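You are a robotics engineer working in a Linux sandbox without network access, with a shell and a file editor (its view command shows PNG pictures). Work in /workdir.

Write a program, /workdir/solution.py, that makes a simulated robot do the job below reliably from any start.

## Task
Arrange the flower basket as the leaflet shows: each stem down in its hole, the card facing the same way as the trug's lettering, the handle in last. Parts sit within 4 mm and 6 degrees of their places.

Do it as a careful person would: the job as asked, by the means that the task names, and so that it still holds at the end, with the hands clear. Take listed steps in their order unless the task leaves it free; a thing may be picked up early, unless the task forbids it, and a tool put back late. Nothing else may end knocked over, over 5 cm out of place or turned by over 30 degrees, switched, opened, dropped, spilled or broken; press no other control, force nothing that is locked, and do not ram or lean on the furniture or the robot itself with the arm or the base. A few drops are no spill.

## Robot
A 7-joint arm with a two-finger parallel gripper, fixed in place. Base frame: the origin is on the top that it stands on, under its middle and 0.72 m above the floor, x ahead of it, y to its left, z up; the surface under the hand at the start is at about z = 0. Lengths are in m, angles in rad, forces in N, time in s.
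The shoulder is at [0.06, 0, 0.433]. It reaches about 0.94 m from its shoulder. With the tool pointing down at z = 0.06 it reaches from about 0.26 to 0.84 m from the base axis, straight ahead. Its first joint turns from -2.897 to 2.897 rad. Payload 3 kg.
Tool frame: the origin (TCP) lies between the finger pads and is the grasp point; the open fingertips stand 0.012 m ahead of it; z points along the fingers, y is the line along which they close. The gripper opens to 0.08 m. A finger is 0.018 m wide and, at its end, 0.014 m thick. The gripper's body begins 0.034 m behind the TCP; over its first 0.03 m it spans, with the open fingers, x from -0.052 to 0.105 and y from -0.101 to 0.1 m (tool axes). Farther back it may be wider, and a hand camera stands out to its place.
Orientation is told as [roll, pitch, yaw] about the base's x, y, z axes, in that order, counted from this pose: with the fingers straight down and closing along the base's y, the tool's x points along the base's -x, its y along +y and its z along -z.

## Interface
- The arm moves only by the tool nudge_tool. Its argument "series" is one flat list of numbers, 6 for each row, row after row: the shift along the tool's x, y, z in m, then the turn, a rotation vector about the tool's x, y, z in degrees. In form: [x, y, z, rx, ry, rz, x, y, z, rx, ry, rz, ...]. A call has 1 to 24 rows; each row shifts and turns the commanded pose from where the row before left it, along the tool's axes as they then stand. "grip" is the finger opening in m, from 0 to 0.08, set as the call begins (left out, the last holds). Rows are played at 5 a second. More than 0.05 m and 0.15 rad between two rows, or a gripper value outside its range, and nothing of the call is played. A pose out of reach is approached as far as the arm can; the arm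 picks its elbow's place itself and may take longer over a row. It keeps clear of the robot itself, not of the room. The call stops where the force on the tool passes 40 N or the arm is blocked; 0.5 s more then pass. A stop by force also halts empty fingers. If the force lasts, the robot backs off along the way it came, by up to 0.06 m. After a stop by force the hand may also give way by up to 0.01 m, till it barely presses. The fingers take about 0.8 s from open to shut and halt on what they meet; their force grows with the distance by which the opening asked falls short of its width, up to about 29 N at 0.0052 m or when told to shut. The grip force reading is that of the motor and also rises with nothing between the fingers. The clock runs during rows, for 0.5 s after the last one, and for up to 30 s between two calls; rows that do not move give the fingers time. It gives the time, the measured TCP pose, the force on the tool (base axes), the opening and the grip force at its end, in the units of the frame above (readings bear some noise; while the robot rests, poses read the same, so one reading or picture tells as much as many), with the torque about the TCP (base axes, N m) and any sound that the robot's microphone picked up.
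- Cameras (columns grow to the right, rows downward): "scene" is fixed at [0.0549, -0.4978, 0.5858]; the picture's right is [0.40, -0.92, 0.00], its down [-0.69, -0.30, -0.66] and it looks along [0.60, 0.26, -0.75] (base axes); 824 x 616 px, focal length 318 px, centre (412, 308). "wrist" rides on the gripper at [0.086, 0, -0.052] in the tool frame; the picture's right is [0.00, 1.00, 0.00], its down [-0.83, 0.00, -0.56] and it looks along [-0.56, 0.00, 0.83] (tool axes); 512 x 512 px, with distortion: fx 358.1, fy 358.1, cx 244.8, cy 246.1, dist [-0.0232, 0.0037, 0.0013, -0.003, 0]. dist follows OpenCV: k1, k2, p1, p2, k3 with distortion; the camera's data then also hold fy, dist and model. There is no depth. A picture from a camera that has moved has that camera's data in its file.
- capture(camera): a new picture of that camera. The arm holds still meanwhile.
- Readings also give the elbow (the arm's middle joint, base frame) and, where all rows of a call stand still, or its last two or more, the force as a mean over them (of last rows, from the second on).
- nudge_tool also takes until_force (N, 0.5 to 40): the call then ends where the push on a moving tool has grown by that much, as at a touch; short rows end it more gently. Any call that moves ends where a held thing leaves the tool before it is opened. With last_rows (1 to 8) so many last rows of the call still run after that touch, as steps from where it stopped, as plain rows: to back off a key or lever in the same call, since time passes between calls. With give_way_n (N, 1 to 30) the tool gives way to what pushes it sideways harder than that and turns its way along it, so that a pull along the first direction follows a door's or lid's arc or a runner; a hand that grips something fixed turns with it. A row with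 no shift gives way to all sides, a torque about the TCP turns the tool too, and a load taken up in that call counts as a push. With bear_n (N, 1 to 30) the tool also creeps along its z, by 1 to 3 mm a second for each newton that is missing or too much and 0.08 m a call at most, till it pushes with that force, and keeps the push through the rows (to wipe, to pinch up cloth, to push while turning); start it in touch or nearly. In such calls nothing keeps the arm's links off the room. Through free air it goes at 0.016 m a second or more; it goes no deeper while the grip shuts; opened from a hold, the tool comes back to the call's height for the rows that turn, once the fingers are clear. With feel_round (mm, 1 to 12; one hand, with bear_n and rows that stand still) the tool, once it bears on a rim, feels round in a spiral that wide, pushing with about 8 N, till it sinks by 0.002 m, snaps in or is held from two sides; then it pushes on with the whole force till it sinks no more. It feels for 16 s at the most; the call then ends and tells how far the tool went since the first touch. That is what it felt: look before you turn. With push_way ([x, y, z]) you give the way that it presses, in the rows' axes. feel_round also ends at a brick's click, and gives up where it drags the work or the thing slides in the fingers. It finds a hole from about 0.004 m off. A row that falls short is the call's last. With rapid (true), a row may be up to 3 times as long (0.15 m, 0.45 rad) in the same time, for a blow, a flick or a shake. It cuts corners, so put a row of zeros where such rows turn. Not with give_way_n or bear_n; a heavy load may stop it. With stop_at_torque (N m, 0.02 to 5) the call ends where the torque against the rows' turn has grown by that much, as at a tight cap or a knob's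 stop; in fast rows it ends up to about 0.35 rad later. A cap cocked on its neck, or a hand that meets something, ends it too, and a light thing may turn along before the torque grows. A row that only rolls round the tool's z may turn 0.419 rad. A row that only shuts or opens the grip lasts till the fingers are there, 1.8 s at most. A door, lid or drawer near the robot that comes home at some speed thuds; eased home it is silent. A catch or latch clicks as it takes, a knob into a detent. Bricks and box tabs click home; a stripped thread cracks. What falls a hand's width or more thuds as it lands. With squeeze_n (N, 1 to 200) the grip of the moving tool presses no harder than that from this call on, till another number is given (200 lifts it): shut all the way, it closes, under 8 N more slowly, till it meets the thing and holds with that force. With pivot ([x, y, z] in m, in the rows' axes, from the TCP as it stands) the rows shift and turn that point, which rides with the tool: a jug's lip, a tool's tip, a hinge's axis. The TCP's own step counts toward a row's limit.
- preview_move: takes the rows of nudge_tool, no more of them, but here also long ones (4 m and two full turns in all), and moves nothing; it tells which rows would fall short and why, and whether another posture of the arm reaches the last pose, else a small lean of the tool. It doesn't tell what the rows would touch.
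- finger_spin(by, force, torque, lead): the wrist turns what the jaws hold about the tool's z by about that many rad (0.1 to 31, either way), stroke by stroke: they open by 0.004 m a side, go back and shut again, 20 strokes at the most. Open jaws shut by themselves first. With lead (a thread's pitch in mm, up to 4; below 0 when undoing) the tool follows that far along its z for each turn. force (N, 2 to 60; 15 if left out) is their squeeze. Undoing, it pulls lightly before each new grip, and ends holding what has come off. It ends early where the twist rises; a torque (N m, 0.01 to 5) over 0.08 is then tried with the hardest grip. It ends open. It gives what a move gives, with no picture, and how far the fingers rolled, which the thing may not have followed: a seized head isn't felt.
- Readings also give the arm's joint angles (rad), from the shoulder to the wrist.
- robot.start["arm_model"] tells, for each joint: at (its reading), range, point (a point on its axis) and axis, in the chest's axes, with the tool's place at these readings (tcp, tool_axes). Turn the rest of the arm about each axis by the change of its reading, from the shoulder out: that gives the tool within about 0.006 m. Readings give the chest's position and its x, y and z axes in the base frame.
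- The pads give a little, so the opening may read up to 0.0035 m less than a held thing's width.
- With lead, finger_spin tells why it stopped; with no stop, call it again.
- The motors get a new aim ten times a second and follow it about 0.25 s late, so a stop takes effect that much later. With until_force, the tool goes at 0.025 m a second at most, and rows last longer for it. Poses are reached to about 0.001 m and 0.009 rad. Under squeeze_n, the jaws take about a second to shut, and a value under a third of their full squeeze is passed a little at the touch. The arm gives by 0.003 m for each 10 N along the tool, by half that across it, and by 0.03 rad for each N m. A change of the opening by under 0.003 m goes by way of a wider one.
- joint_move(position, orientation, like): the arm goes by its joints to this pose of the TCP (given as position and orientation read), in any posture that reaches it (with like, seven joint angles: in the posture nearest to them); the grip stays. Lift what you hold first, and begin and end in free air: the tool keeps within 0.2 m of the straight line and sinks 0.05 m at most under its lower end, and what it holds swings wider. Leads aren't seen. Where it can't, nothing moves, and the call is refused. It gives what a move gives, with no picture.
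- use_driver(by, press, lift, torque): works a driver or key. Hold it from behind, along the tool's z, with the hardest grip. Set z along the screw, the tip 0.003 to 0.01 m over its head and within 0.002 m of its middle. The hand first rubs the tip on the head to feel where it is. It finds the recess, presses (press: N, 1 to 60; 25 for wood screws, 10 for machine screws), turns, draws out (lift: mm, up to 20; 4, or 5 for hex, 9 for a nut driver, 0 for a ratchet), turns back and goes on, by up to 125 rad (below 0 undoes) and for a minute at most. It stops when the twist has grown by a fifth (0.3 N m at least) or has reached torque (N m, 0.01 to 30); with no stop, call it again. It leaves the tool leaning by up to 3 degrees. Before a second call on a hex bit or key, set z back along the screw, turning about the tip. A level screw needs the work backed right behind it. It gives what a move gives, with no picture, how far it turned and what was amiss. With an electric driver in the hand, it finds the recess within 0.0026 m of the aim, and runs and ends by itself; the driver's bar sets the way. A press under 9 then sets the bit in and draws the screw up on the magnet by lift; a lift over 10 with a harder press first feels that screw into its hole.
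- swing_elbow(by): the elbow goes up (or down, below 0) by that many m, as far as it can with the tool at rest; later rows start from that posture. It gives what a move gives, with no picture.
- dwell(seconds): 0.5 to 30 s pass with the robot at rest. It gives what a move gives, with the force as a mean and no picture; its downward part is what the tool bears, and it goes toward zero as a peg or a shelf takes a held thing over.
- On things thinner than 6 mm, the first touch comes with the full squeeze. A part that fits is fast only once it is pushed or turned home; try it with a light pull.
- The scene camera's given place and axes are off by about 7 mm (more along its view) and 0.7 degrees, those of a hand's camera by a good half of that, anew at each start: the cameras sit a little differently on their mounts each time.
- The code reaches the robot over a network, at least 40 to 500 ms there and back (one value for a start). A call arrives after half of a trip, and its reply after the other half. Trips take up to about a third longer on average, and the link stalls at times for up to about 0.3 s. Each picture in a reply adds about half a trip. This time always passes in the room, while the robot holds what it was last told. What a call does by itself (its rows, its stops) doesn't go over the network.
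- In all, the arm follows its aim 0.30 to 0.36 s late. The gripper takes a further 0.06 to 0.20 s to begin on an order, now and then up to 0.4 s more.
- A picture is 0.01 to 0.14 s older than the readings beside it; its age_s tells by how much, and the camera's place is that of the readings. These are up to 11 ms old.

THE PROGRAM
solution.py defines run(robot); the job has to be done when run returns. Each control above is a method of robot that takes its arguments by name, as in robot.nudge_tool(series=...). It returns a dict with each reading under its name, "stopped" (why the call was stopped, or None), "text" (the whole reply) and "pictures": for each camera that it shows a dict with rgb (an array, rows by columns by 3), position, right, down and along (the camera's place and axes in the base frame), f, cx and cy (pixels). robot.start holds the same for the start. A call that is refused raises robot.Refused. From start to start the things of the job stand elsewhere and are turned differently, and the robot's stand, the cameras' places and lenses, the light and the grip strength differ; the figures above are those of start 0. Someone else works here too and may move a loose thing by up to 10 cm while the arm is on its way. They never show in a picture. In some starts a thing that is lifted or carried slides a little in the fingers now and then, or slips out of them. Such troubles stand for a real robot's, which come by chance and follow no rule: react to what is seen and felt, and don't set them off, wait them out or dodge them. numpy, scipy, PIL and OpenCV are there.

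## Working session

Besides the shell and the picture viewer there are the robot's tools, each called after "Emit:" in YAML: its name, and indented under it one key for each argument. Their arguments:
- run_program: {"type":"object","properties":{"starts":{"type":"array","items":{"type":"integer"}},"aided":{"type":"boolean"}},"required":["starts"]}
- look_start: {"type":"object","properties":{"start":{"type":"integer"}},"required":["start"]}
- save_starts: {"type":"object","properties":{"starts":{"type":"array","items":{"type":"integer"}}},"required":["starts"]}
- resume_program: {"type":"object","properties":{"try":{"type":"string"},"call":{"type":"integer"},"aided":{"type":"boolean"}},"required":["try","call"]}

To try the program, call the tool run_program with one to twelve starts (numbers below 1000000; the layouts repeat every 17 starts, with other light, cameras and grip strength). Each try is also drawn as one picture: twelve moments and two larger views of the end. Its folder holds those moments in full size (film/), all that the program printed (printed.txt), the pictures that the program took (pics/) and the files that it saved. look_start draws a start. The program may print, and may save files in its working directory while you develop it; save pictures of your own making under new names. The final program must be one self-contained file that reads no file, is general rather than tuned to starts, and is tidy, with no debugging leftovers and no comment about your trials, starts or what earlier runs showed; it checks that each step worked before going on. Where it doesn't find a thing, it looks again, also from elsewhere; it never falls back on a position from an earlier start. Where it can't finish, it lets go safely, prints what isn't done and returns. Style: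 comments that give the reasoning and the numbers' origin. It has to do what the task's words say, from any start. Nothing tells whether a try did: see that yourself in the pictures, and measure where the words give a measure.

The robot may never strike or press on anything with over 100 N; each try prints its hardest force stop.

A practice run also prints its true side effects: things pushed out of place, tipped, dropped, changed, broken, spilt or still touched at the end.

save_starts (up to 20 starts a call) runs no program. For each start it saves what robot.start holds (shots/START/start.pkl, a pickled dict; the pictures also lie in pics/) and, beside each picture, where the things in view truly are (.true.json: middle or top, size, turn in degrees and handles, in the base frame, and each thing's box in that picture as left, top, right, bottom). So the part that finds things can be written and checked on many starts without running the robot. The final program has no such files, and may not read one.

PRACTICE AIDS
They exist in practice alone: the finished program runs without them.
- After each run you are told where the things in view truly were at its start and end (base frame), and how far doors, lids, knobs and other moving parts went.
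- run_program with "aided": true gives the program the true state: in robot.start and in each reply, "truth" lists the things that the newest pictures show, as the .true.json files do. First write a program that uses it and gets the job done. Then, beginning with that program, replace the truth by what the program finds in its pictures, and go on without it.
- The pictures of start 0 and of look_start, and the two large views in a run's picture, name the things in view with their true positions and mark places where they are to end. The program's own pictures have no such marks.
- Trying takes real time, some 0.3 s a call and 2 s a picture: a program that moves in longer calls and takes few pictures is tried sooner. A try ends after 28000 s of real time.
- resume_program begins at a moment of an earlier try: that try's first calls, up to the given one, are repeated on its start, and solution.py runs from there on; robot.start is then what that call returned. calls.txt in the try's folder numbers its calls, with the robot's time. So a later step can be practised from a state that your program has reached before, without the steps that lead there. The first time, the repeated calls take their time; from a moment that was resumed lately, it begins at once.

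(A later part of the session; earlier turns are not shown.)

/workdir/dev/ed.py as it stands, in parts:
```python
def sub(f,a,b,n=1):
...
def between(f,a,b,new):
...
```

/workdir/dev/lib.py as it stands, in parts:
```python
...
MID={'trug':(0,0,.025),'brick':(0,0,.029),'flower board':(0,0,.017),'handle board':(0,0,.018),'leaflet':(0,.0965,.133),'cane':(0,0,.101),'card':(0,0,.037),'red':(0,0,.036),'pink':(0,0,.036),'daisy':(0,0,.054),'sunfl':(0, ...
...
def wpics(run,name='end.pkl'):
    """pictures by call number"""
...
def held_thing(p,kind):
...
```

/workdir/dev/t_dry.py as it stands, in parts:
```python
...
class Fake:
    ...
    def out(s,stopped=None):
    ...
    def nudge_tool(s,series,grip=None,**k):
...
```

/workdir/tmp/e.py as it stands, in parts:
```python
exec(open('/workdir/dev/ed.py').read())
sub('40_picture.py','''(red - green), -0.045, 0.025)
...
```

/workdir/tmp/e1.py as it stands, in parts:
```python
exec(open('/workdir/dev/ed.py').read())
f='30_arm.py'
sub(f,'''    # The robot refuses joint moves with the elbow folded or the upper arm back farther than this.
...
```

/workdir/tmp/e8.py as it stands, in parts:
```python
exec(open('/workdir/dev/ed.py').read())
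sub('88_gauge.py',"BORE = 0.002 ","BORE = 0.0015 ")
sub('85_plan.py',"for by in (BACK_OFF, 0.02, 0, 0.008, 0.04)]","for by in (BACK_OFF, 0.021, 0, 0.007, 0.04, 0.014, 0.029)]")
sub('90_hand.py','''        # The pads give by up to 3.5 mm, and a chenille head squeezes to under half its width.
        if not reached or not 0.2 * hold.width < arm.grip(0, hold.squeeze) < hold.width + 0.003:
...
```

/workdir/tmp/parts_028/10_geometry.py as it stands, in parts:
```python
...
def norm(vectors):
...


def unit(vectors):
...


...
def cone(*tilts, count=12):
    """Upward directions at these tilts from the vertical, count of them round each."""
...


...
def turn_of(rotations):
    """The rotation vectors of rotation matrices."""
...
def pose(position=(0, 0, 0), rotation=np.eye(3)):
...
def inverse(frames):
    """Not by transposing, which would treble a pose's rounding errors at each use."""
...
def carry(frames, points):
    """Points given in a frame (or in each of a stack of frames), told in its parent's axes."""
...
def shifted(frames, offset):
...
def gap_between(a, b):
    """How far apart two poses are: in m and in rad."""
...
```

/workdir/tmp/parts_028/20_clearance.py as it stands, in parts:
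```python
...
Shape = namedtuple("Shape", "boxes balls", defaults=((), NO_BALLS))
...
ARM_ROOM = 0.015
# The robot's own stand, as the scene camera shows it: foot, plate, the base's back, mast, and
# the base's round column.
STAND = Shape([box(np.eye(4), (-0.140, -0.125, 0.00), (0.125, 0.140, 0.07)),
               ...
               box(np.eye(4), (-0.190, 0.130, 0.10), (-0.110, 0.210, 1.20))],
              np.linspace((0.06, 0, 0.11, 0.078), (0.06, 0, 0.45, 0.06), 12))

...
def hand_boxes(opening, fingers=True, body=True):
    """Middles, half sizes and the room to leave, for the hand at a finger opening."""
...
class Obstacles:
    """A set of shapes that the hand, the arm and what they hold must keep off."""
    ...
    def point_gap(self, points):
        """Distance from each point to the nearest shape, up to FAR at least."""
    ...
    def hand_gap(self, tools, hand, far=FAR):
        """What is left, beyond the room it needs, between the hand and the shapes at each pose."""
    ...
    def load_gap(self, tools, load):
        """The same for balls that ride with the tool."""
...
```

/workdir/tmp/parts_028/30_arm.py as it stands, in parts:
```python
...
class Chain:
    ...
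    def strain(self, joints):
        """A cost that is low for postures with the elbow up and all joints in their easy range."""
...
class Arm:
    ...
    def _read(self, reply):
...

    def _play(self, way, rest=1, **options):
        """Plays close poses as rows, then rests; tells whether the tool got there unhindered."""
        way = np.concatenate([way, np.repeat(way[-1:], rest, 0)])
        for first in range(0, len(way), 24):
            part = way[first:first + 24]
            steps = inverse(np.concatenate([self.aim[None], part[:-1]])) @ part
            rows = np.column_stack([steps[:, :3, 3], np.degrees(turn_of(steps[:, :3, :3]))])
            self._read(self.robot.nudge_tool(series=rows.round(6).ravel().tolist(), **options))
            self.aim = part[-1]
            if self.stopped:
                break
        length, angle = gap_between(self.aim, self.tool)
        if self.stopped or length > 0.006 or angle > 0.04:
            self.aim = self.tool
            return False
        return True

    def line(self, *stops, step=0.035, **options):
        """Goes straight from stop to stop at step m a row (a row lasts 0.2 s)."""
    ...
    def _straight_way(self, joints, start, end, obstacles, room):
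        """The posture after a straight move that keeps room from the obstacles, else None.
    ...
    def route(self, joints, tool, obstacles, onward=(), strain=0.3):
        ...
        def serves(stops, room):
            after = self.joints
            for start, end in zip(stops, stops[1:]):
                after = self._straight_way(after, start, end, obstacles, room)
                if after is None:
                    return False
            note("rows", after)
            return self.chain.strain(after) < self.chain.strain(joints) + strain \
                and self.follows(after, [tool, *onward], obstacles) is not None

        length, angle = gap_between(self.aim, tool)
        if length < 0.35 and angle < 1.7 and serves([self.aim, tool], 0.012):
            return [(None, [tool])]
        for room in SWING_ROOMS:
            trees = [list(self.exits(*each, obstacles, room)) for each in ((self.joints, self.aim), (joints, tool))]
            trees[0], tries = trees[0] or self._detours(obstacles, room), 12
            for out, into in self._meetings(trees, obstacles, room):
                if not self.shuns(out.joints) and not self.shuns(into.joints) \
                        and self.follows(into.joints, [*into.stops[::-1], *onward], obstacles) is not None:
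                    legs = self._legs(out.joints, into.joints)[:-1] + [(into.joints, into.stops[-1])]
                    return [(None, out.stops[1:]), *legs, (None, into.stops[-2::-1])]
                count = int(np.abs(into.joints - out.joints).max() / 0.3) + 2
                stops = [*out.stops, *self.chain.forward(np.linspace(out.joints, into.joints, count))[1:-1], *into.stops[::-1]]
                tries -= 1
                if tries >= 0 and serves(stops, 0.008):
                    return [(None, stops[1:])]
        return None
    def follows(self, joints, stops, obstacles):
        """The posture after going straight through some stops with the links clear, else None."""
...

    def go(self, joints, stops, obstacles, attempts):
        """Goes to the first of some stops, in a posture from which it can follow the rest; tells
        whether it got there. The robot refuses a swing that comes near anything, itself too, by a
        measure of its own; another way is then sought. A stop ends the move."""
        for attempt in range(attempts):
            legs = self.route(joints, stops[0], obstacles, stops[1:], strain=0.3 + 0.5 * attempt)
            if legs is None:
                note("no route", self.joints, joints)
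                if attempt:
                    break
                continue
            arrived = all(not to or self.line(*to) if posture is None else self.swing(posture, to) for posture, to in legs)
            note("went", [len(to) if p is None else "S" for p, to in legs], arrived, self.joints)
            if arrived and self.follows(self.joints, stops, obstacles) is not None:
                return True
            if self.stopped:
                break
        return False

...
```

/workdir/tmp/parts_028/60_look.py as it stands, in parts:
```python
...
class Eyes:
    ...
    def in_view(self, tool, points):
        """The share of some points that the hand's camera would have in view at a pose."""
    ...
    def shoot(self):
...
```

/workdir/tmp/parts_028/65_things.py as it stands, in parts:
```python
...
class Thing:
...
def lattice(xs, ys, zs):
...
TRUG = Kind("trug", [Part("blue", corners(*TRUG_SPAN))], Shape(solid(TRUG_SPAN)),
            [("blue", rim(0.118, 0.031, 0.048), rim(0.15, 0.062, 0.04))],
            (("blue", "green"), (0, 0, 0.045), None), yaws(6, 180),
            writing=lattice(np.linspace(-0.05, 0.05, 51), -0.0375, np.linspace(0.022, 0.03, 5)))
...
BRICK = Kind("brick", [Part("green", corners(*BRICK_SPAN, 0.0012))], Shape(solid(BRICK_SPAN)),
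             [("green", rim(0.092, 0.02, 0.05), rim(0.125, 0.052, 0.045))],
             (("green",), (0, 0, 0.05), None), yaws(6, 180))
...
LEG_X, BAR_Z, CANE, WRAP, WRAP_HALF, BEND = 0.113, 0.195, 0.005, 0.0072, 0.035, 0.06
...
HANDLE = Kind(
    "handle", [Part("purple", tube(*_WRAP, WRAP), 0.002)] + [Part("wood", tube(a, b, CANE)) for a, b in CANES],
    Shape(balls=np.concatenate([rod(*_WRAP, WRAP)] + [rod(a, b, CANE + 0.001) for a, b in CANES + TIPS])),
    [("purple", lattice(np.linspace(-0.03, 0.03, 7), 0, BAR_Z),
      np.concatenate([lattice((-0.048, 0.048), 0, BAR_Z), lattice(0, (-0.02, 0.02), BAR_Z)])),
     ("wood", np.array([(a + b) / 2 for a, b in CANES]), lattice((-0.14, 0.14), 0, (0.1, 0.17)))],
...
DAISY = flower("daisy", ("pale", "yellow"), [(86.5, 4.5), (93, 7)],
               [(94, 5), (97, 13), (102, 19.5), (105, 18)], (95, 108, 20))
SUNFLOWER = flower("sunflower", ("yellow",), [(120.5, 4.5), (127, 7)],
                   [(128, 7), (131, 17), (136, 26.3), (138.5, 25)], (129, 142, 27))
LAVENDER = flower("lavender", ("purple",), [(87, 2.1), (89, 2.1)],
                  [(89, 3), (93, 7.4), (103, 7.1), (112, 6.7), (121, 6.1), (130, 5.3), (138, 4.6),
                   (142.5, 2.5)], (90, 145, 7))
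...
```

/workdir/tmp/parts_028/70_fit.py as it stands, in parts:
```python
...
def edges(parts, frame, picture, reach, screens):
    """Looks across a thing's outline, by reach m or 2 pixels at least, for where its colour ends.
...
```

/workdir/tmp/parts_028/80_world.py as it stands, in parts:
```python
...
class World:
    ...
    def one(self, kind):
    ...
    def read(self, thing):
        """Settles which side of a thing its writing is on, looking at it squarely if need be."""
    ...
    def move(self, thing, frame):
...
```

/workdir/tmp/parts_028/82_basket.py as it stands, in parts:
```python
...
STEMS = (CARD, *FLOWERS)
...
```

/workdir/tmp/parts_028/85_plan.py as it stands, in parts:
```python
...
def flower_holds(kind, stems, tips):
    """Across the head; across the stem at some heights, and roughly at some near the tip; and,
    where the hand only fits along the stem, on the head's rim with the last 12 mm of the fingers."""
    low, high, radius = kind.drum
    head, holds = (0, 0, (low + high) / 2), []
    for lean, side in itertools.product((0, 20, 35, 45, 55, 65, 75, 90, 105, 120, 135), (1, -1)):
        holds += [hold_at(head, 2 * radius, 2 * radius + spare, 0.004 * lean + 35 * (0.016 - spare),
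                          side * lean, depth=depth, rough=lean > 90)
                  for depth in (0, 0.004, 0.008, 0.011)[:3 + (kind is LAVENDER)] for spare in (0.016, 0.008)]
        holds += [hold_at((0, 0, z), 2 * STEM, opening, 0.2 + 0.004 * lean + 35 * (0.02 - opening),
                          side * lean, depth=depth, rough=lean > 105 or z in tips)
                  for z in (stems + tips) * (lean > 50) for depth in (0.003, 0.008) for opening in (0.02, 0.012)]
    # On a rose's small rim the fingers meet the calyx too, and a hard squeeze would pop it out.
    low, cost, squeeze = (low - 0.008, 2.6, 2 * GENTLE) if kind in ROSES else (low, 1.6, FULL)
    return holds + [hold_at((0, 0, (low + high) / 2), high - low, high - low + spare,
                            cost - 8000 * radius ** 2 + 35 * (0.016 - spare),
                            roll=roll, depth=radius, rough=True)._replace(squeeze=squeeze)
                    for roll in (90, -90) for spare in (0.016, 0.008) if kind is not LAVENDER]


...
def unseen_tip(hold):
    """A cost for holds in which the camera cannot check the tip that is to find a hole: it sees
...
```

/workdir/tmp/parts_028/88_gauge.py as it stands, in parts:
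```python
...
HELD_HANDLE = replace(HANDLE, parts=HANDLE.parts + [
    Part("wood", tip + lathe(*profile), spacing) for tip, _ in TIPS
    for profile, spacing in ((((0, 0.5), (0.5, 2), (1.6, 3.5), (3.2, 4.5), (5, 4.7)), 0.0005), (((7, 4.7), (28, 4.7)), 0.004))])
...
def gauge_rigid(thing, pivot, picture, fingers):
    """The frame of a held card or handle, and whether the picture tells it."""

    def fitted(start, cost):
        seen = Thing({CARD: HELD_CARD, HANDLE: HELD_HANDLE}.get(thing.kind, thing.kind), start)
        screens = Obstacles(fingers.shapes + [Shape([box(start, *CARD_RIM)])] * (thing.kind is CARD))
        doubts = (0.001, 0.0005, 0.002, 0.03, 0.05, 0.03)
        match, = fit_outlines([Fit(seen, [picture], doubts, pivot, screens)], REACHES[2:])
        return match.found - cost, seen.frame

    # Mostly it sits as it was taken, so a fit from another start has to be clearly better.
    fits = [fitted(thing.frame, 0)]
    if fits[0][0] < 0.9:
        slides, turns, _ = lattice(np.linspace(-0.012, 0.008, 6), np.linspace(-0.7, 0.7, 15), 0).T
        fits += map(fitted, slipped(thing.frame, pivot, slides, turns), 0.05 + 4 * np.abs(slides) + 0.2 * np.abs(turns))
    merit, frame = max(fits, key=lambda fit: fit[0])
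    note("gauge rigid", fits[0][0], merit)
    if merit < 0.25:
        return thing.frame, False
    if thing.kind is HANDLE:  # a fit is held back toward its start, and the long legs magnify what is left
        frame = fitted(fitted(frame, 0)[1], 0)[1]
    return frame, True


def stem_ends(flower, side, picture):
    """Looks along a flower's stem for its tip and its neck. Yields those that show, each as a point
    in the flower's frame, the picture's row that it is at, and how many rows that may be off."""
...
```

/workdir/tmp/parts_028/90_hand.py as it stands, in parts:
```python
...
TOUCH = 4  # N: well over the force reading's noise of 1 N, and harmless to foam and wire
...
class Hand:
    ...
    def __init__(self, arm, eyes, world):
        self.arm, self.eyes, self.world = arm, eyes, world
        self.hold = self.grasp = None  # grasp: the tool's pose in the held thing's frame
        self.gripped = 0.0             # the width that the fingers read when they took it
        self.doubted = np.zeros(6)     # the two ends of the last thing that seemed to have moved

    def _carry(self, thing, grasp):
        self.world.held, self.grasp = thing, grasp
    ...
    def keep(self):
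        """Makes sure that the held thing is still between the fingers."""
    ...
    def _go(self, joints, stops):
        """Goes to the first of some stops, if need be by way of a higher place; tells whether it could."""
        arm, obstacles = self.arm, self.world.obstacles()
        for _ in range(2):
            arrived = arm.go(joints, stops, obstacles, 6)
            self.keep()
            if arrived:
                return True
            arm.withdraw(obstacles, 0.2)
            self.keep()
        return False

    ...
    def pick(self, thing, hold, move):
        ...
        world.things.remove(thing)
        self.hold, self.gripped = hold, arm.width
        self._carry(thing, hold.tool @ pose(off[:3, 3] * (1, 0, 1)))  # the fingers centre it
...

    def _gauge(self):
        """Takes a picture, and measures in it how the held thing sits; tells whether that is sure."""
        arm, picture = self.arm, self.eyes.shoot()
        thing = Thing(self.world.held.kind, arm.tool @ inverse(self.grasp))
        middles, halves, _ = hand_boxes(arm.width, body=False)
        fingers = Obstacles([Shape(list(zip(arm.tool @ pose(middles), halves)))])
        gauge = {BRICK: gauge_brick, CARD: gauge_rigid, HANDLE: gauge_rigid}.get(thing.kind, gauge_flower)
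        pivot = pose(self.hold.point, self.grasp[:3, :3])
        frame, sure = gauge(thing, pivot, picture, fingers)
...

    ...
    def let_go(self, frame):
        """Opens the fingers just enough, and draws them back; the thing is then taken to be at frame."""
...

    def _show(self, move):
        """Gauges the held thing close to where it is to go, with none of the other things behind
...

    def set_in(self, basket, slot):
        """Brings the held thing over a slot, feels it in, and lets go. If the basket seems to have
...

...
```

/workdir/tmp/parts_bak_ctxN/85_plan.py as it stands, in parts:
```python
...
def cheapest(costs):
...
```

View /workdir/tmp/a.png

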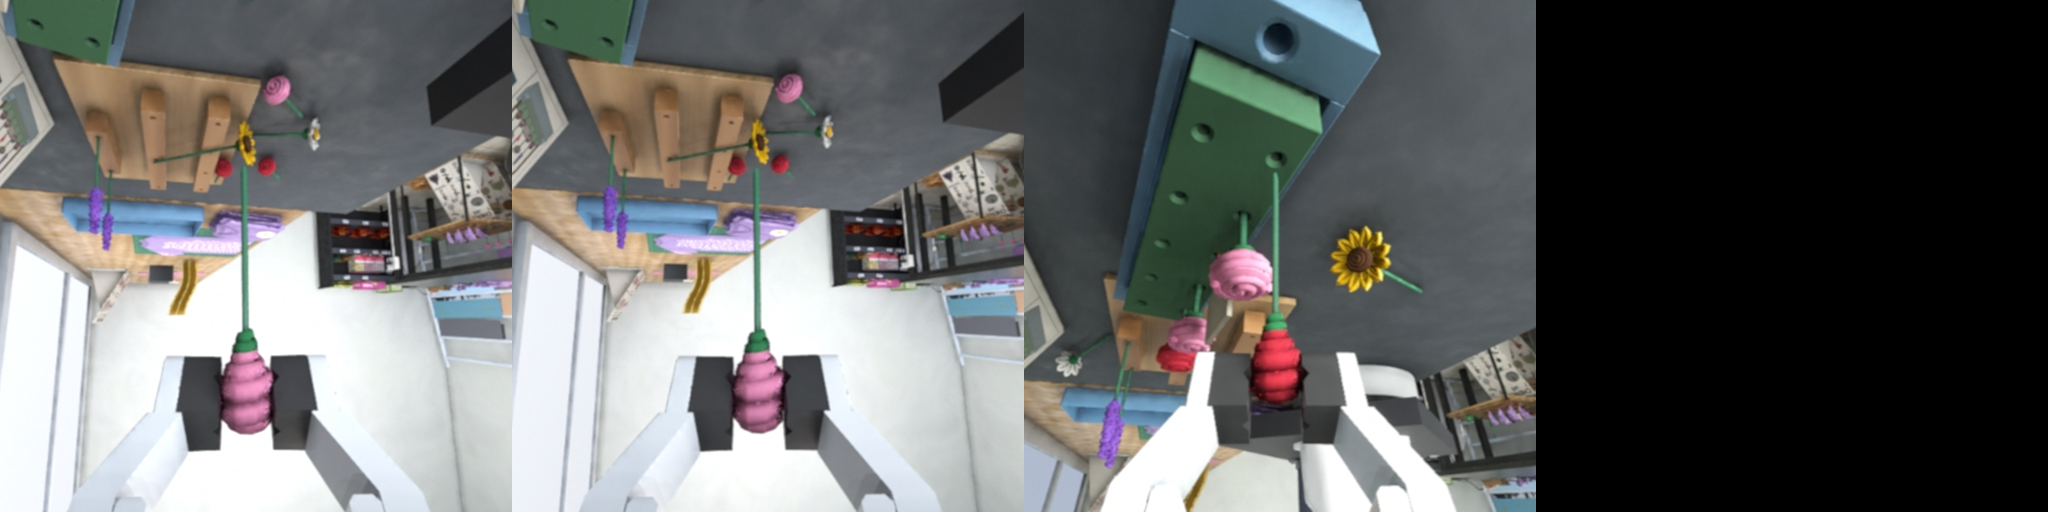

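```bash
cd /workdir && cat parts/82_basket.py; sed -n '/    def stays/,$p' parts/80_world.py; sed -n '/    def screens/,/^$/p' parts/80_world.py; cat dev/t_dry.py
```

```text
# ---------------------------------------------------------------------------------------------
# The basket: the leaflet's steps, and whether they are done.
# ---------------------------------------------------------------------------------------------

# A part's place in the trug's frame; how deep it sits there; how far off the middle it still
# goes in, and how far off it still lands on the chamfer; and the push (N) that tells a landing.
Slot = namedtuple("Slot", "name kind place depth play chamfer push")
STEMS = (CARD, *FLOWERS)


def hole(kind, column, row):
    name = f"{kind.name} in hole {column + 3} of the {'back' if row > 0 else 'front'} row"
    place = (column * HOLE_PITCH, row * HOLE_ROW, TRUG_FLOOR + BRICK_TOP - HOLE_DEPTH)
    # A soft head gives way in the fingers, so that its stem slides in from farther off.
    return Slot(name, kind, place, HOLE_DEPTH, 0.0012 if kind is CARD else 0.0025, 0.0042, 5)


# The leaflet: the brick; red, pink, card, pink, red in front; lavender, daisy, sunflower, daisy,
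# lavender behind; the handle. Within a row, what is lower or more hemmed in goes first.
STEPS = (Slot("brick in the trug", BRICK, (0, 0, TRUG_FLOOR), 0.038, 0.0016, 0.0028, 5),
         hole(CARD, 0, -1), hole(PINK_ROSE, -1, -1), hole(PINK_ROSE, 1, -1),
         hole(RED_ROSE, -2, -1), hole(RED_ROSE, 2, -1),
         hole(DAISY, -1, 1), hole(DAISY, 1, 1), hole(SUNFLOWER, 0, 1),
         hole(LAVENDER, -2, 1), hole(LAVENDER, 2, 1),
         Slot("handle in the trug", HANDLE, (0, 0, HANDLE_SEAT), 0.028, 0.0012, 0.004, 6))
# Where the card and the handle can be stood up to be taken anew.
IN_BLOCK = {kind: Slot(f"{kind.name} in its block", kind, place, HOLE_DEPTH, 0.0012, 0.004, 5)
            for kind, place in HOMES.items()}
STANDS = {CARD: [STEPS[1]._replace(name="card in its hole, facing any way"), IN_BLOCK[CARD]], HANDLE: [IN_BLOCK[HANDLE]]}


class Basket:
    def __init__(self, world):
        self.world = world

    def goal(self, slot):
        """A part's frame when it is home. The brick has some play, so its holes go by itself."""
        if slot in IN_BLOCK.values():
            return self.world.home(slot.kind)
        trug = self.world.one(TRUG).frame
        brick = self.filling(STEPS[0]) if slot.kind in STEMS else None
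        if not brick:
            return trug @ pose(slot.place)
        frame = brick.frame if brick.frame[:3, 0] @ trug[:3, 0] > 0 else brick.frame @ HALF_TURN
        return pose(carry(frame, slot.place - TRUG_FLOOR * UP), trug[:3, :3])

    def goals(self, slot):
        """Frames at which the fingers may let go of a part, and their costs. A stem that is 10 mm
        into its hole drops home by itself, which leaves the hand more room; the card could turn."""
        goal = self.goal(slot)
        frames = goal @ pose(rotation=yaws(15)) if slot in STANDS[CARD] else twins(slot.kind, goal)
        shorts = {0: 0, 0.007: 0.15, 0.014: 0.4} if slot.kind in FLOWERS or slot in STANDS[CARD] else {0: 0}
        return (np.concatenate([shifted(frames, short * UP) for short in shorts]),
                np.repeat(list(shorts.values()), len(frames)))

    def filling(self, slot):
        """The thing that is home in a slot, or None. The task allows 4 mm and 6 degrees. A flower
        is judged by its head: in its hole it leans by 4 degrees at most, or 10 mm."""
        goal = self.goal(slot)
        for thing in self.world.all_of(slot.kind):
            if slot.kind in FLOWERS:
                home = thing.upright and norm((thing.anchor - Thing(slot.kind, goal).anchor) * (0.5, 0.5, 1)) < 0.006
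            else:
                length, angle = gap_between(thing.frame, twins(slot.kind, goal))
                home = length[0] < 0.004 and angle.min() < np.radians(5.5)
            if home:
                return thing
        return None

    def undone(self):
        return [slot for slot in STEPS if not self.filling(slot)]

    def loose(self, *kinds):
        home = [self.filling(slot) for slot in STEPS]
        return [thing for thing in self.world.all_of(*kinds) if thing not in home]

    def to_come(self, before=None):
        """The shapes of the parts that are still to be set in, up to a slot."""
        return [Thing(slot.kind, self.goal(slot)).shape()
                for slot in itertools.takewhile(lambda slot: slot is not before, self.undone())]

    def stays(self, pictures):
        """Whether the trug and its brick are where they were; small changes are taken up."""
        world = self.world
        return all(world.stays(thing, pictures) for thing in (world.one(TRUG), self.filling(STEPS[0])) if thing)

    def inspect(self, *things):
        """Looks at parts that have been set in, and measures those that have a way to face."""
        world, place = self.world, self.world.one(TRUG).anchor
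        all_views = [world.near_views(thing, 1 if thing.kind in FLOWERS else 2) for thing in things]
        if not self.stays(showing(world.eyes.pictures, place)[:4]):
            raise Mishap("the trug is no longer where it was", place)
        for thing, views in zip(things, all_views):
            if not world.stays(thing, views):
                world.things.remove(thing)
                raise Mishap(f"the {thing.kind.name} is not in its place", thing.anchor)
            if thing.kind is CARD and len(things) == 1:  # later the flowers hide its print
                tell_front(thing, views, world.screens(thing))
    def stays(self, thing, pictures):
        """Whether some pictures show a thing at its place, or too little to say otherwise. Its
        frame takes up a small change."""
        if thing.kind in FLOWERS and self.in_trug(thing):
            return self.present(thing, pictures)  # its green stem does not show against the brick
        if thing.kind in CARRIERS:
            doubts, pivot = (0.001, 0.001, 1e-5, 1e-5, 1e-5, 0.015), np.eye(4)
        elif thing.upright:  # in a hole it can only lean and turn
            doubts, pivot = (0.0005, 0.0005, 0.0005, 0.02, 0.02, 0.05), np.eye(4)
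        else:
            doubts = (0.002, 0.002, 0.0005, 0.01, 0.01, 0.04)
            pivot = inverse(thing.frame) @ pose(thing.anchor)
        seen = Thing(thing.kind, thing.frame)
        match, = fit_outlines([Fit(seen, pictures, doubts, pivot, self.screens(thing))], REACHES[2:])
        change = norm(seen.points - thing.points).max()
        note("stays", thing, seen, len(pictures), *match, change)
        if match.found > 0.4 and change < 0.008:
            self.move(thing, seen.frame)
        # Among flowers the card's outline is hard to follow, and it has little room to move.
        if thing.kind is CARD and self.in_trug(thing) and any(map(self.in_trug, self.all_of(*FLOWERS))):
            return match.found > 0.17 or match.in_view < 0.15 or self.present(thing, pictures)
        # Where a thing has gone, up to 12 % of its outline finds an edge by chance; of the card's a third.
        return match.found > (0.35 if thing.kind is CARD else 0.17) and change < 0.008 or match.in_view < 0.15

    def follow(self, thing):
        """Finds a trug or a board anew near its place, and takes along what is on it."""
        found = search(thing.kind, self.eyes.pictures, lambda at: (norm(at - thing.anchor) < 0.16) & off_stand(at))
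        guesses = [Thing(thing.kind, thing.frame)] + [guess for _, guess in found[:2]]
        views = showing(self.eyes.pictures, thing.anchor)[:6]
        fits = [fit_outlines([Fit(guess, views, FLAT)], REACHES)[0].found for guess in guesses]
        frame = guesses[np.argmax(fits)].frame
        note("follow", thing, *guesses, *fits)
        self.move(thing, frame if frame[:3, 0] @ thing.frame[:3, 0] > 0 else frame @ HALF_TURN)

    def review(self, place):
        """Looks afresh round a place where something was amiss, and finds what has moved or fallen."""
        self.eyes.pictures.clear()
        self.unseen = 0.22  # the handle's height
        self.sweep(self.around(place[None], 0.16), 2, 0.38)
        for thing in sorted(self.things, key=lambda each: CARRIERS.index(each.kind) if each.kind in CARRIERS else 9):
            views = showing(self.eyes.pictures, thing.anchor, 0.55)[:4]
            if thing.kind is not LEAFLET and norm((thing.middle - place)[:2]) < 0.25 and len(views) > 1 \
                    and not self.stays(thing, views) \
                    and not (self.in_trug(thing) and self.stays(thing, self.near_views(thing))):
                if thing.kind in PARTS:
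                    self.things.remove(thing)
                else:
                    self.follow(thing)
        self.unseen = 0.22 if HANDLE in self.missing() else 0.16
        self._find_missing(place[None], (0.16, 0.3, 0.5))
    def screens(self, *without):
        """What may stand between the camera and a thing."""
        return Obstacles([STAND] + [thing.shape() for thing in self.things if thing not in without])

# kinematic dry run: no pictures, no contacts
exec(open('/workdir/dev/t_map.py').read())
import traceback
exec(open('/workdir/dev/x_run.py').read().split('def _key')[0])
RNG=np.random.default_rng(1)
class Fake:
    class Refused(Exception): pass
    def __init__(s,k):
        s.start=start_of(k); s.chain=Chain(s.start); s.q=np.array(s.start['joint angles']); s.w=0.08; s.t=0; s.calls=0; s.pics=0
        a=Arm(s); s.T=a.tool; s.q=s.chain.solve(s.q[None],s.T[None],10)[0][0]; d=s.start['pictures']['wrist']; s.d=d
        s.mount=inverse(s.T)@pose(d['position'],np.column_stack([d['right'],d['down'],d['along']])); s.expect=0.01
    def out(s,stopped=None):
        s.calls+=1
        return {'position':s.T[:3,3],'orientation':Rotation.from_matrix(s.T[:3,:3]@TOOL_DOWN).as_euler('xyz'),'joint angles':s.q,'grip_width':s.w,'wrist_force':[0,0,0],'stopped':stopped}
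    def nudge_tool(s,series,grip=None,**k):
        R=np.reshape(series,(-1,6)); assert 1<=len(R)<=24 and norm(R[:,:3]).max()<=0.05 and np.radians(norm(R[:,3:])).max()<=0.15
        if grip is not None: s.w=grip if grip>0 else s.expect
        s.t+=0.8
        for r in R:
            T=s.T@pose(r[:3],spin(np.radians(r[3:]))); q,ok=s.chain.solve(s.q[None],T[None],8); s.t+=max(0.2,norm(r[:3])/0.025*('until_force' in k))
            if not ok[0]: print('   SHORT',T[:3,3]); return s.out('short')
            s.T,s.q=T,q[0]
        return s.out()
    def joint_move(s,position,orientation,like):
        if '-r' in sys.argv and (max(s.q[3],like[3])>2.62 or min(s.T[2,3],position[2])<0.12 or RNG.random()<0.05): print('   REFUSE',s.q.round(2),np.round(like,2)); raise s.Refused('x')
        s.T=pose(position,Rotation.from_euler('xyz',orientation).as_matrix()@TOOL_DOWN); s.t+=1.5+np.abs(s.q-like).max()*1.3; s.q=np.array(like); return s.out()
    def capture(s,camera):
        F=s.T@s.mount; s.pics+=1; s.t+=0.3
        return {'pictures':{'wrist':dict(s.d,position=F[:3,3],right=F[:3,0],down=F[:3,1],along=F[:3,2])}}
V='-v' in sys.argv
def note(*w):
    if V or w[0] in('LAY ANEW','MISHAP','no route'): print('  [%.0f|%.0f]'%(R.t,time.process_time()-T0),*[('<%s %s>'%(x.kind.name,x.anchor.round(3)) if isinstance(x,Thing) else '%.3g'%x if isinstance(x,float) else x) for x in w],flush=True)
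World.stays=lambda s,t,p:True
World.confirm=lambda s,t:bool(s.near_views(t))
Hand._gauge=lambda s,*p:bool(s.eyes.snap())
_pick=Hand.pick
def pick(s,thing,hold,move): R.expect=hold.width*0.8; return _pick(s,thing,hold,move)
Hand.pick=pick
if __name__=='__main__' and 't_dry' in sys.argv[0]:
  for k in [a for a in sys.argv[1:] if a[0]!='-']:
    w=pw(RUNS[int(k)]); R=Fake(int(k)); T0=time.process_time(); job=Job(R); job.world.things=w.things; job.world.walls=w.walls; job.world.unseen=0.08
    print('LAYOUT',k)
    try: job.build()
    except Exception: traceback.print_exc()
    print('END',k,'undone',len(job.basket.undone()),'t %.0f cpu %.0f calls %d pics %d'%(R.t,time.process_time()-T0,R.calls,R.pics),flush=True)
```

```bash
cd /workdir && export OMP_NUM_THREADS=1 && cat > tmp/e30.py <<'E'
exec(open('/workdir/dev/ed.py').read())
sub('20_clearance.py','''# The robot's own stand, as the scene camera shows it: foot, plate, the base's back, mast, and
# the base's round column.''','''# The robot's own stand, as the scene camera shows it: foot, plate, the base's back, mast, and
# the base's round column with the 15 mm round it that the robot will not let the hand enter.''')
sub('20_clearance.py',"np.linspace((0.06, 0, 0.11, 0.078), (0.06, 0, 0.45, 0.06), 12))","np.linspace((0.06, 0.008, 0.11, 0.092), (0.06, 0, 0.45, 0.065), 12))")
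sub('30_arm.py','''            self.aim = part[-1]
            if self.stopped:
                break
        length, angle = gap_between(self.aim, self.tool)
        if self.stopped or length > 0.006 or angle > 0.04:
            self.aim = self.tool
            return False
        return True
''','''            length, angle = gap_between(part[-1], self.tool)
            if self.stopped or length > 0.006 or angle > 0.04:
                note("fell short", length, angle, self.joints) if not self.stopped else 0
                self.aim = self.tool
                return False
            self.aim = part[-1]
        return True

    def would_reach(self, stops):
        """Whether the robot itself expects to get through some stops."""
        try:
            return "would fall short" not in self.robot.preview_move(series=self._rows(np.array(stops[:24])))
        except self.robot.Refused:
            return False
''')
sub('30_arm.py','''            steps = inverse(np.concatenate([self.aim[None], part[:-1]])) @ part
            rows = np.column_stack([steps[:, :3, 3], np.degrees(turn_of(steps[:, :3, :3]))])
            self._read(self.robot.nudge_tool(series=rows.round(6).ravel().tolist(), **options))
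''','''            self._read(self.robot.nudge_tool(series=self._rows(part), **options))
''')
sub('30_arm.py','''    def _play(self, way''','''    def _rows(self, way):
        steps = inverse(np.concatenate([self.aim[None], way[:-1]])) @ way
        return np.column_stack([steps[:, :3, 3], np.degrees(turn_of(steps[:, :3, :3]))]).round(6).ravel().tolist()

    def _play(self, way''')
sub('30_arm.py','''                and self.follows(after, [tool, *onward], obstacles) is not None

        length''','''                and self.follows(after, [tool, *onward], obstacles) is not None and self.would_reach(stops)

        length''')
sub('30_arm.py','''                        and self.follows(into.joints, [*into.stops[::-1], *onward], obstacles) is not None:''','''                        and self.follows(into.joints, [*into.stops[::-1], *onward], obstacles) is not None \\
                        and self.would_reach(out.stops):''')
sub('30_arm.py','''    def go(self, joints''','''    def _thread(self, stops, obstacles):
        """Goes straight from stop to stop; tells whether it got through. The arm picks its own
        posture, so each stretch is checked again from the one that it really has."""
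        return all((not index or self._straight_way(self.joints, self.aim, stop, obstacles, 0.002) is not None)
                   and self.line(stop, rest=int(index == len(stops) - 1)) for index, stop in enumerate(stops))

    def go(self, joints''')
sub('30_arm.py','''all(not to or self.line(*to) if posture is None else''','''all(self._thread(to, obstacles) if posture is None else''')
sub('80_world.py','''        change = norm(seen.points - thing.points).max()
        note("stays", thing, seen, len(pictures), *match, change)
        if match.found > 0.4 and change < 0.008:''','''        # The handle's bar sways by 12 mm in the play of its holes.
        near = norm(seen.points - thing.points).max() < (0.016 if thing.kind is HANDLE else 0.008)
        note("stays", thing, seen, len(pictures), *match, near)
        if match.found > 0.4 and near:''')
sub('80_world.py',"and change < 0.008 or match","and near or match")
sub('85_plan.py','''    head, holds = (0, 0, (low + high) / 2), []
''','''    head, holds = (0, 0, (low + high) / 2), []
    depths = (0, 0.004, 0.008) + {LAVENDER: (0.011,), DAISY: (0.016,), SUNFLOWER: (0.016,)}.get(kind, ())
''')
sub('85_plan.py','''depth=depth, rough=lean > 90)
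                  for depth in (0, 0.004, 0.008, 0.011)[:3 + (kind is LAVENDER)] for''','''depth=depth, rough=lean > 90 or depth > 0.012)
                  for depth in depths for''')
sub('90_hand.py','''        self.keep()
        if not free:
            self.let_go(arm.tool @ inverse(self.grasp))
''','''        self.keep()
        if not free and (arm.stopped or thing.upright):
            arm.line(at, step=0.004, until_force=TOUCH)
            self.let_go(thing.frame)
''')
between('90_hand.py','    def _show(self, move):','    def set_in(','''    def _showplaces(self, move):
        """Yields postures and poses in which to gauge the held thing: close to where it is to go,
        with none of the other things behind its tip and, if that can be, with the trug in view.
        No two are close together, so that each has another background."""
        arm, hover, kind = self.arm, move.stops[0], self.world.held.kind
        obstacles, screens = self.world.obstacles(), self.world.screens()
        offsets = np.concatenate([length * cone(0, 0.6, 1.1, 1.4, count=8) for length in (0.04, 0.08, 0.13, 0.2)])
        tools = shifted(hover, offsets)
        gaps = np.minimum(obstacles.hand_gap(tools, hand_boxes(arm.width)), obstacles.load_gap(tools, arm.load))
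        costs = np.where(gaps > 0.008, 4 * norm(offsets) + 20 * np.maximum(0.03 - gaps, 0), np.inf)
        # Of the handle's tips the camera sees the one that is away from it.
        probes = lattice(-LEG_X * np.sign(self.grasp[0, 0]) * (kind is HANDLE), 0, np.linspace(-0.02, 0.035, 10))
        trug, runs = carry(self.world.one(TRUG).frame, TRUG.marks[0][1]), np.geomspace(0.01, 0.8, 34)[:, None]
        for index in np.flatnonzero(np.isfinite(costs)):
            points, eye = carry(tools[index] @ inverse(self.grasp), probes), carry(tools[index], self.eyes.mount[:3, 3])
            behind = screens.point_gap(points + runs[..., None] * unit(points - eye)) < 0.003 + 0.05 * runs
            costs[index] += 3 * behind.any(0).mean() * (kind is not BRICK) \\
                - (2 if kind is BRICK else 0.5) * self.eyes.in_view(tools[index], trug)
        for tool in tools[cheapest(costs)[:40]]:
            if all(norm(tool[:3, 3] - place) > 0.05 for place in self.shown):
                joints = arm.follows(move.joints, [hover, tool], obstacles)
                if joints is not None and arm.chain.strain(joints) < arm.chain.strain(move.joints) + 0.5:
                    self.shown.append(tool[:3, 3])
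                    yield joints, tool

    def _show(self, move):
        """Gauges the held thing, and tells whether the gauge is sure. If its tip seems to have moved
        by more than the squeeze explains, a picture from elsewhere has to show the same."""
        arm, believed = self.arm, self.grasp
        grasps, blind = [believed], self.world.held.kind in STEMS and unseen_tip(self.hold)
        for joints, tool in itertools.islice(self._showplaces(move), 1 if blind else 3):
            onward = arm.follows(joints, [tool, *move.stops], self.world.obstacles()) is not None
            self._go(joints, [tool] + move.stops * onward)
            self.eyes.pictures.clear()
            if self._gauge(believed):
                if min(gap_between(inverse(self.grasp), inverse(each))[0] for each in grasps) < 0.006:
                    return True
                grasps.append(self.grasp)
        if len(grasps) > 1:
            self._carry(self.world.held, grasps[-1])
        return False

''')
sub('90_hand.py','''    def _gauge(self):
        """Takes a picture, and measures in it how the held thing sits; tells whether that is sure."""
        arm, picture = self.arm, self.eyes.shoot()
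        thing = Thing(self.world.held.kind, arm.tool @ inverse(self.grasp))
''','''    def _gauge(self, grasp):
        """Takes a picture, and measures in it how the held thing sits, near a grasp; tells whether
        that is sure."""
        arm, picture = self.arm, self.eyes.shoot()
        thing = Thing(self.world.held.kind, arm.tool @ inverse(grasp))
''')
sub('90_hand.py',"pivot = pose(self.hold.point, self.grasp[:3, :3])","pivot = pose(self.hold.point, grasp[:3, :3])")
sub('90_hand.py','''that seemed to have moved
''','''that seemed to have moved
        self.shown = []                # where the held thing has been gauged
''')
sub('90_hand.py',"self.hold, self.gripped = hold, arm.width","self.hold, self.gripped, self.shown = hold, arm.width, []")
sub('88_gauge.py','''        frame = fitted(fitted(frame, 0)[1], 0)[1]
    return frame, True''','''        frame = fitted(fitted(frame, 0)[1], 0)[1]
        sure = edges(HELD_HANDLE.parts[-4:], frame, picture, 0.001, fingers)[3]
        note("gauge tips", (sure > 0).sum(), (sure >= 0).sum())
        if (sure > 0).sum() < 0.4 * (sure >= 0).sum():
            return thing.frame, False
    return frame, True''')
E
python3 tmp/e30.py && cat dev/ed.py && sed -i "s/^    def joint_move(s,position/    def preview_move(s,series): return {}\n&/" dev/t_dry.py && cat > tmp/p7.py <<'E'
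exec(open('tmp/m1.py').read())
D=[d for d in D]
for r,c in (('028_start92',622),('028_start93',492),('028_start91',561),('028_start96',539),('028_start87',515),('028_start89',580)):
    P,W=wpics(r); D.append((r,c,P[c],held_thing(P[c],HANDLE).frame,[t for t in P[c].truth if 'cane' in t['name']][:1]))
N=[]
def note(*w): N.append(w[1:])
for r,c,p,f,t in D:
    g=inverse(f)@p.tool; N.clear()
    m,h,_=hand_boxes(p.width,body=False); fingers=Obstacles([Shape(list(zip(p.tool@pose(m),h)))]); p.clear[:]=255
    fr,ok=gauge_rigid(Thing(HANDLE,f),pose((0,0,BAR_Z),g[:3,:3]),p,fingers)
    print(r,c,np.round(g[:2,2],1),np.round(1000*(carry(fr,MID['cane'])-t[0]['centre'])@f[:3,:3],1),ok,np.round(N[0][1],2),*map(int,N[-1]),flush=True)
E
timeout 550 python3 -W ignore tmp/p7.py
```

```text
def sub(f,a,b,n=1):
    f=f if '/' in f else '/workdir/parts/'+f
    s=open(f).read(); assert a in s,(f,a); open(f,'w').write(s.replace(a,b) if n==0 else s.replace(a,b,n))
def between(f,a,b,new):
    f=f if '/' in f else '/workdir/parts/'+f
    s=open(f).read(); i=s.index(a); j=len(s) if b is None else s.index(b,i); open(f,'w').write(s[:i]+new+s[j:])
027_start0 10 [-0.3  0.7] [-0.7 -0.6  0.6] True 0.8 50 53
027_start0 32 [0.  0.7] [-0.9  0.4  0.5] False 0.6 16 53
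027_start1 13 [-0.3  0.7] [-0.2 -0.7  0.2] True 0.82 54 62
027_start1 32 [-0.   0.7] [-0.1 -0.7 -0.1] True 0.78 51 53
027_start11 11 [-0.3  0.7] [ 0.3 -0.2 -0.1] True 0.91 53 57
027_start11 29 [0.  0.7] [ 0.3  0.3 -0.2] True 0.85 51 53
027_start13 10 [-0.3  0.7] [-0.9  0.2 -0.4] True 0.86 51 54
027_start13 35 [ 0.  -0.7] [-0.3 -0.2 -0.1] True 0.83 51 53
027_start2 11 [-0.3  0.7] [ 0.2 -0.3 -0. ] True 0.96 52 55
027_start2 33 [0.  0.7] [-0.4  0.8 -0.2] False 0.64 16 54
027_start3 11 [-0.3  0.7] [-0.2  0.5  0.3] True 0.86 51 54
027_start3 33 [-0.   0.7] [-0.   0.4 -0.2] False 0.6 16 54
027_start4 11 [-0.3  0.7] [-0.2 -0.1  0.4] True 0.9 51 54
027_start4 41 [-0.   0.7] [ 0.  -0.4  0.1] True 0.82 51 54
027_start5 11 [-0.3  0.7] [0.9 0.4 0.4] False 0.65 17 54
027_start5 30 [0.  0.7] [-0.6 -0.4  0.5] True 0.81 51 53
027_start8 10 [-0.3  0.7] [-0.3 -0.3 -0.2] True 0.92 54 60
027_start8 35 [-0.  -0.7] [-0.7 -0.9 -0.1] True 0.82 50 53
027_start83 11 [-0.3  0.7] [-0.4  0.3 -0.1] True 0.84 51 53
028_start92 622 [ 0.  -0.7] [-1.1 -7.7 -0.4] True 0.41 37 52
028_start93 492 [-0.3  0.7] [-2.7 -1.3  0.4] False 0.43 0 54
028_start91 561 [-0.   0.7] [ 0.3 -0.4  0.3] False 0.38 0 53
028_start96 539 [0.  0.7] [-0.6 -1.9  2.1] False 0.44 0 53
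028_start87 515 [-0.  -0.7] [ 0.6 -0.7 -0.4] False 0.54 6 53
028_start89 580 [-0.   0.7] [-0.1  0.7 -0.4] True 0.58 25 53
```

```bash
cd /workdir; wc -l parts/*; cat dev/mk.sh; cat dev/x_run.py; ls runs | tail -5
```

```text
    14 parts/00_head.py
   116 parts/10_geometry.py
   159 parts/20_clearance.py
   451 parts/30_arm.py
   123 parts/40_picture.py
    44 parts/50_table.py
    53 parts/60_look.py
   223 parts/65_things.py
   132 parts/70_fit.py
   172 parts/72_search.py
    47 parts/75_room.py
   407 parts/80_world.py
   100 parts/82_basket.py
   319 parts/85_plan.py
   126 parts/88_gauge.py
   264 parts/90_hand.py
   218 parts/95_job.py
    13 parts/99_run.py
  2981 total
#!/bin/bash
# usage: mk.sh [extra files]  -> solution.py from parts + extras
cd /workdir; cat parts/*.py "$@" > solution.py; python3 -c "import ast;ast.parse(open('solution.py').read())" && wc -l solution.py

def nm(h):
    H=h.tool; lean=np.degrees(np.arccos(np.clip(-H[2,2],-1,1)))*(1 if H[2,0]<1e-6 else -1)
    return ('rim' if abs(H[2,1])>0.95 else '%d'%round(lean))+'/w%.0f/z%.0f/o%.0f%s'%(1000*h.width,1000*h.point[2],1000*h.opening,'R'*h.rough)
def _key(start): return '%.4f %.4f %.3f'%(start['position'][0],start['position'][1],start['pictures']['wrist']['f'])
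def run(robot):
    robot=_Spy(robot); job=Job(robot); world=job.world
    try:
        C=_pickle.loads(_CACHE).get(_key(robot.start)) if '_CACHE' in globals() else None
        if C:
            K={k.name:k for k in (*PARTS,TRUG,RACK,BOARD,LEAFLET)}
            world.things=[Thing(K[n],np.array(f)) for n,f in C['things']]; world.walls=Shape([(np.array(a),np.array(b)) for a,b in C['walls']]); world.unseen=0.08
            job.eyes.wrist.error=np.array(C['error']); job.eyes.wrist.balance=np.array(C['balance'])
        else:
            world.survey(); _dump(world,'world.pkl')
        for t in world.things: note('START',t)
        job.build()
    except Exception as e: note(_tb.format_exc()); print('EXC',repr(e)[:100])
    try: job.finish()
    except Exception as e: note(_tb.format_exc()); print('EXC2',repr(e)[:100])
    for t in world.things: note('FINAL',t)
    note('cpu',_time.process_time())
    print('undone',len(job.basket.undone()) if world.all_of(TRUG) else 12,'cpu %.0f'%_time.process_time(),'calls',_S['calls'])
    _dump(world,'end.pkl')
028_start93
028_start94
028_start95
028_start96
029_start86
```

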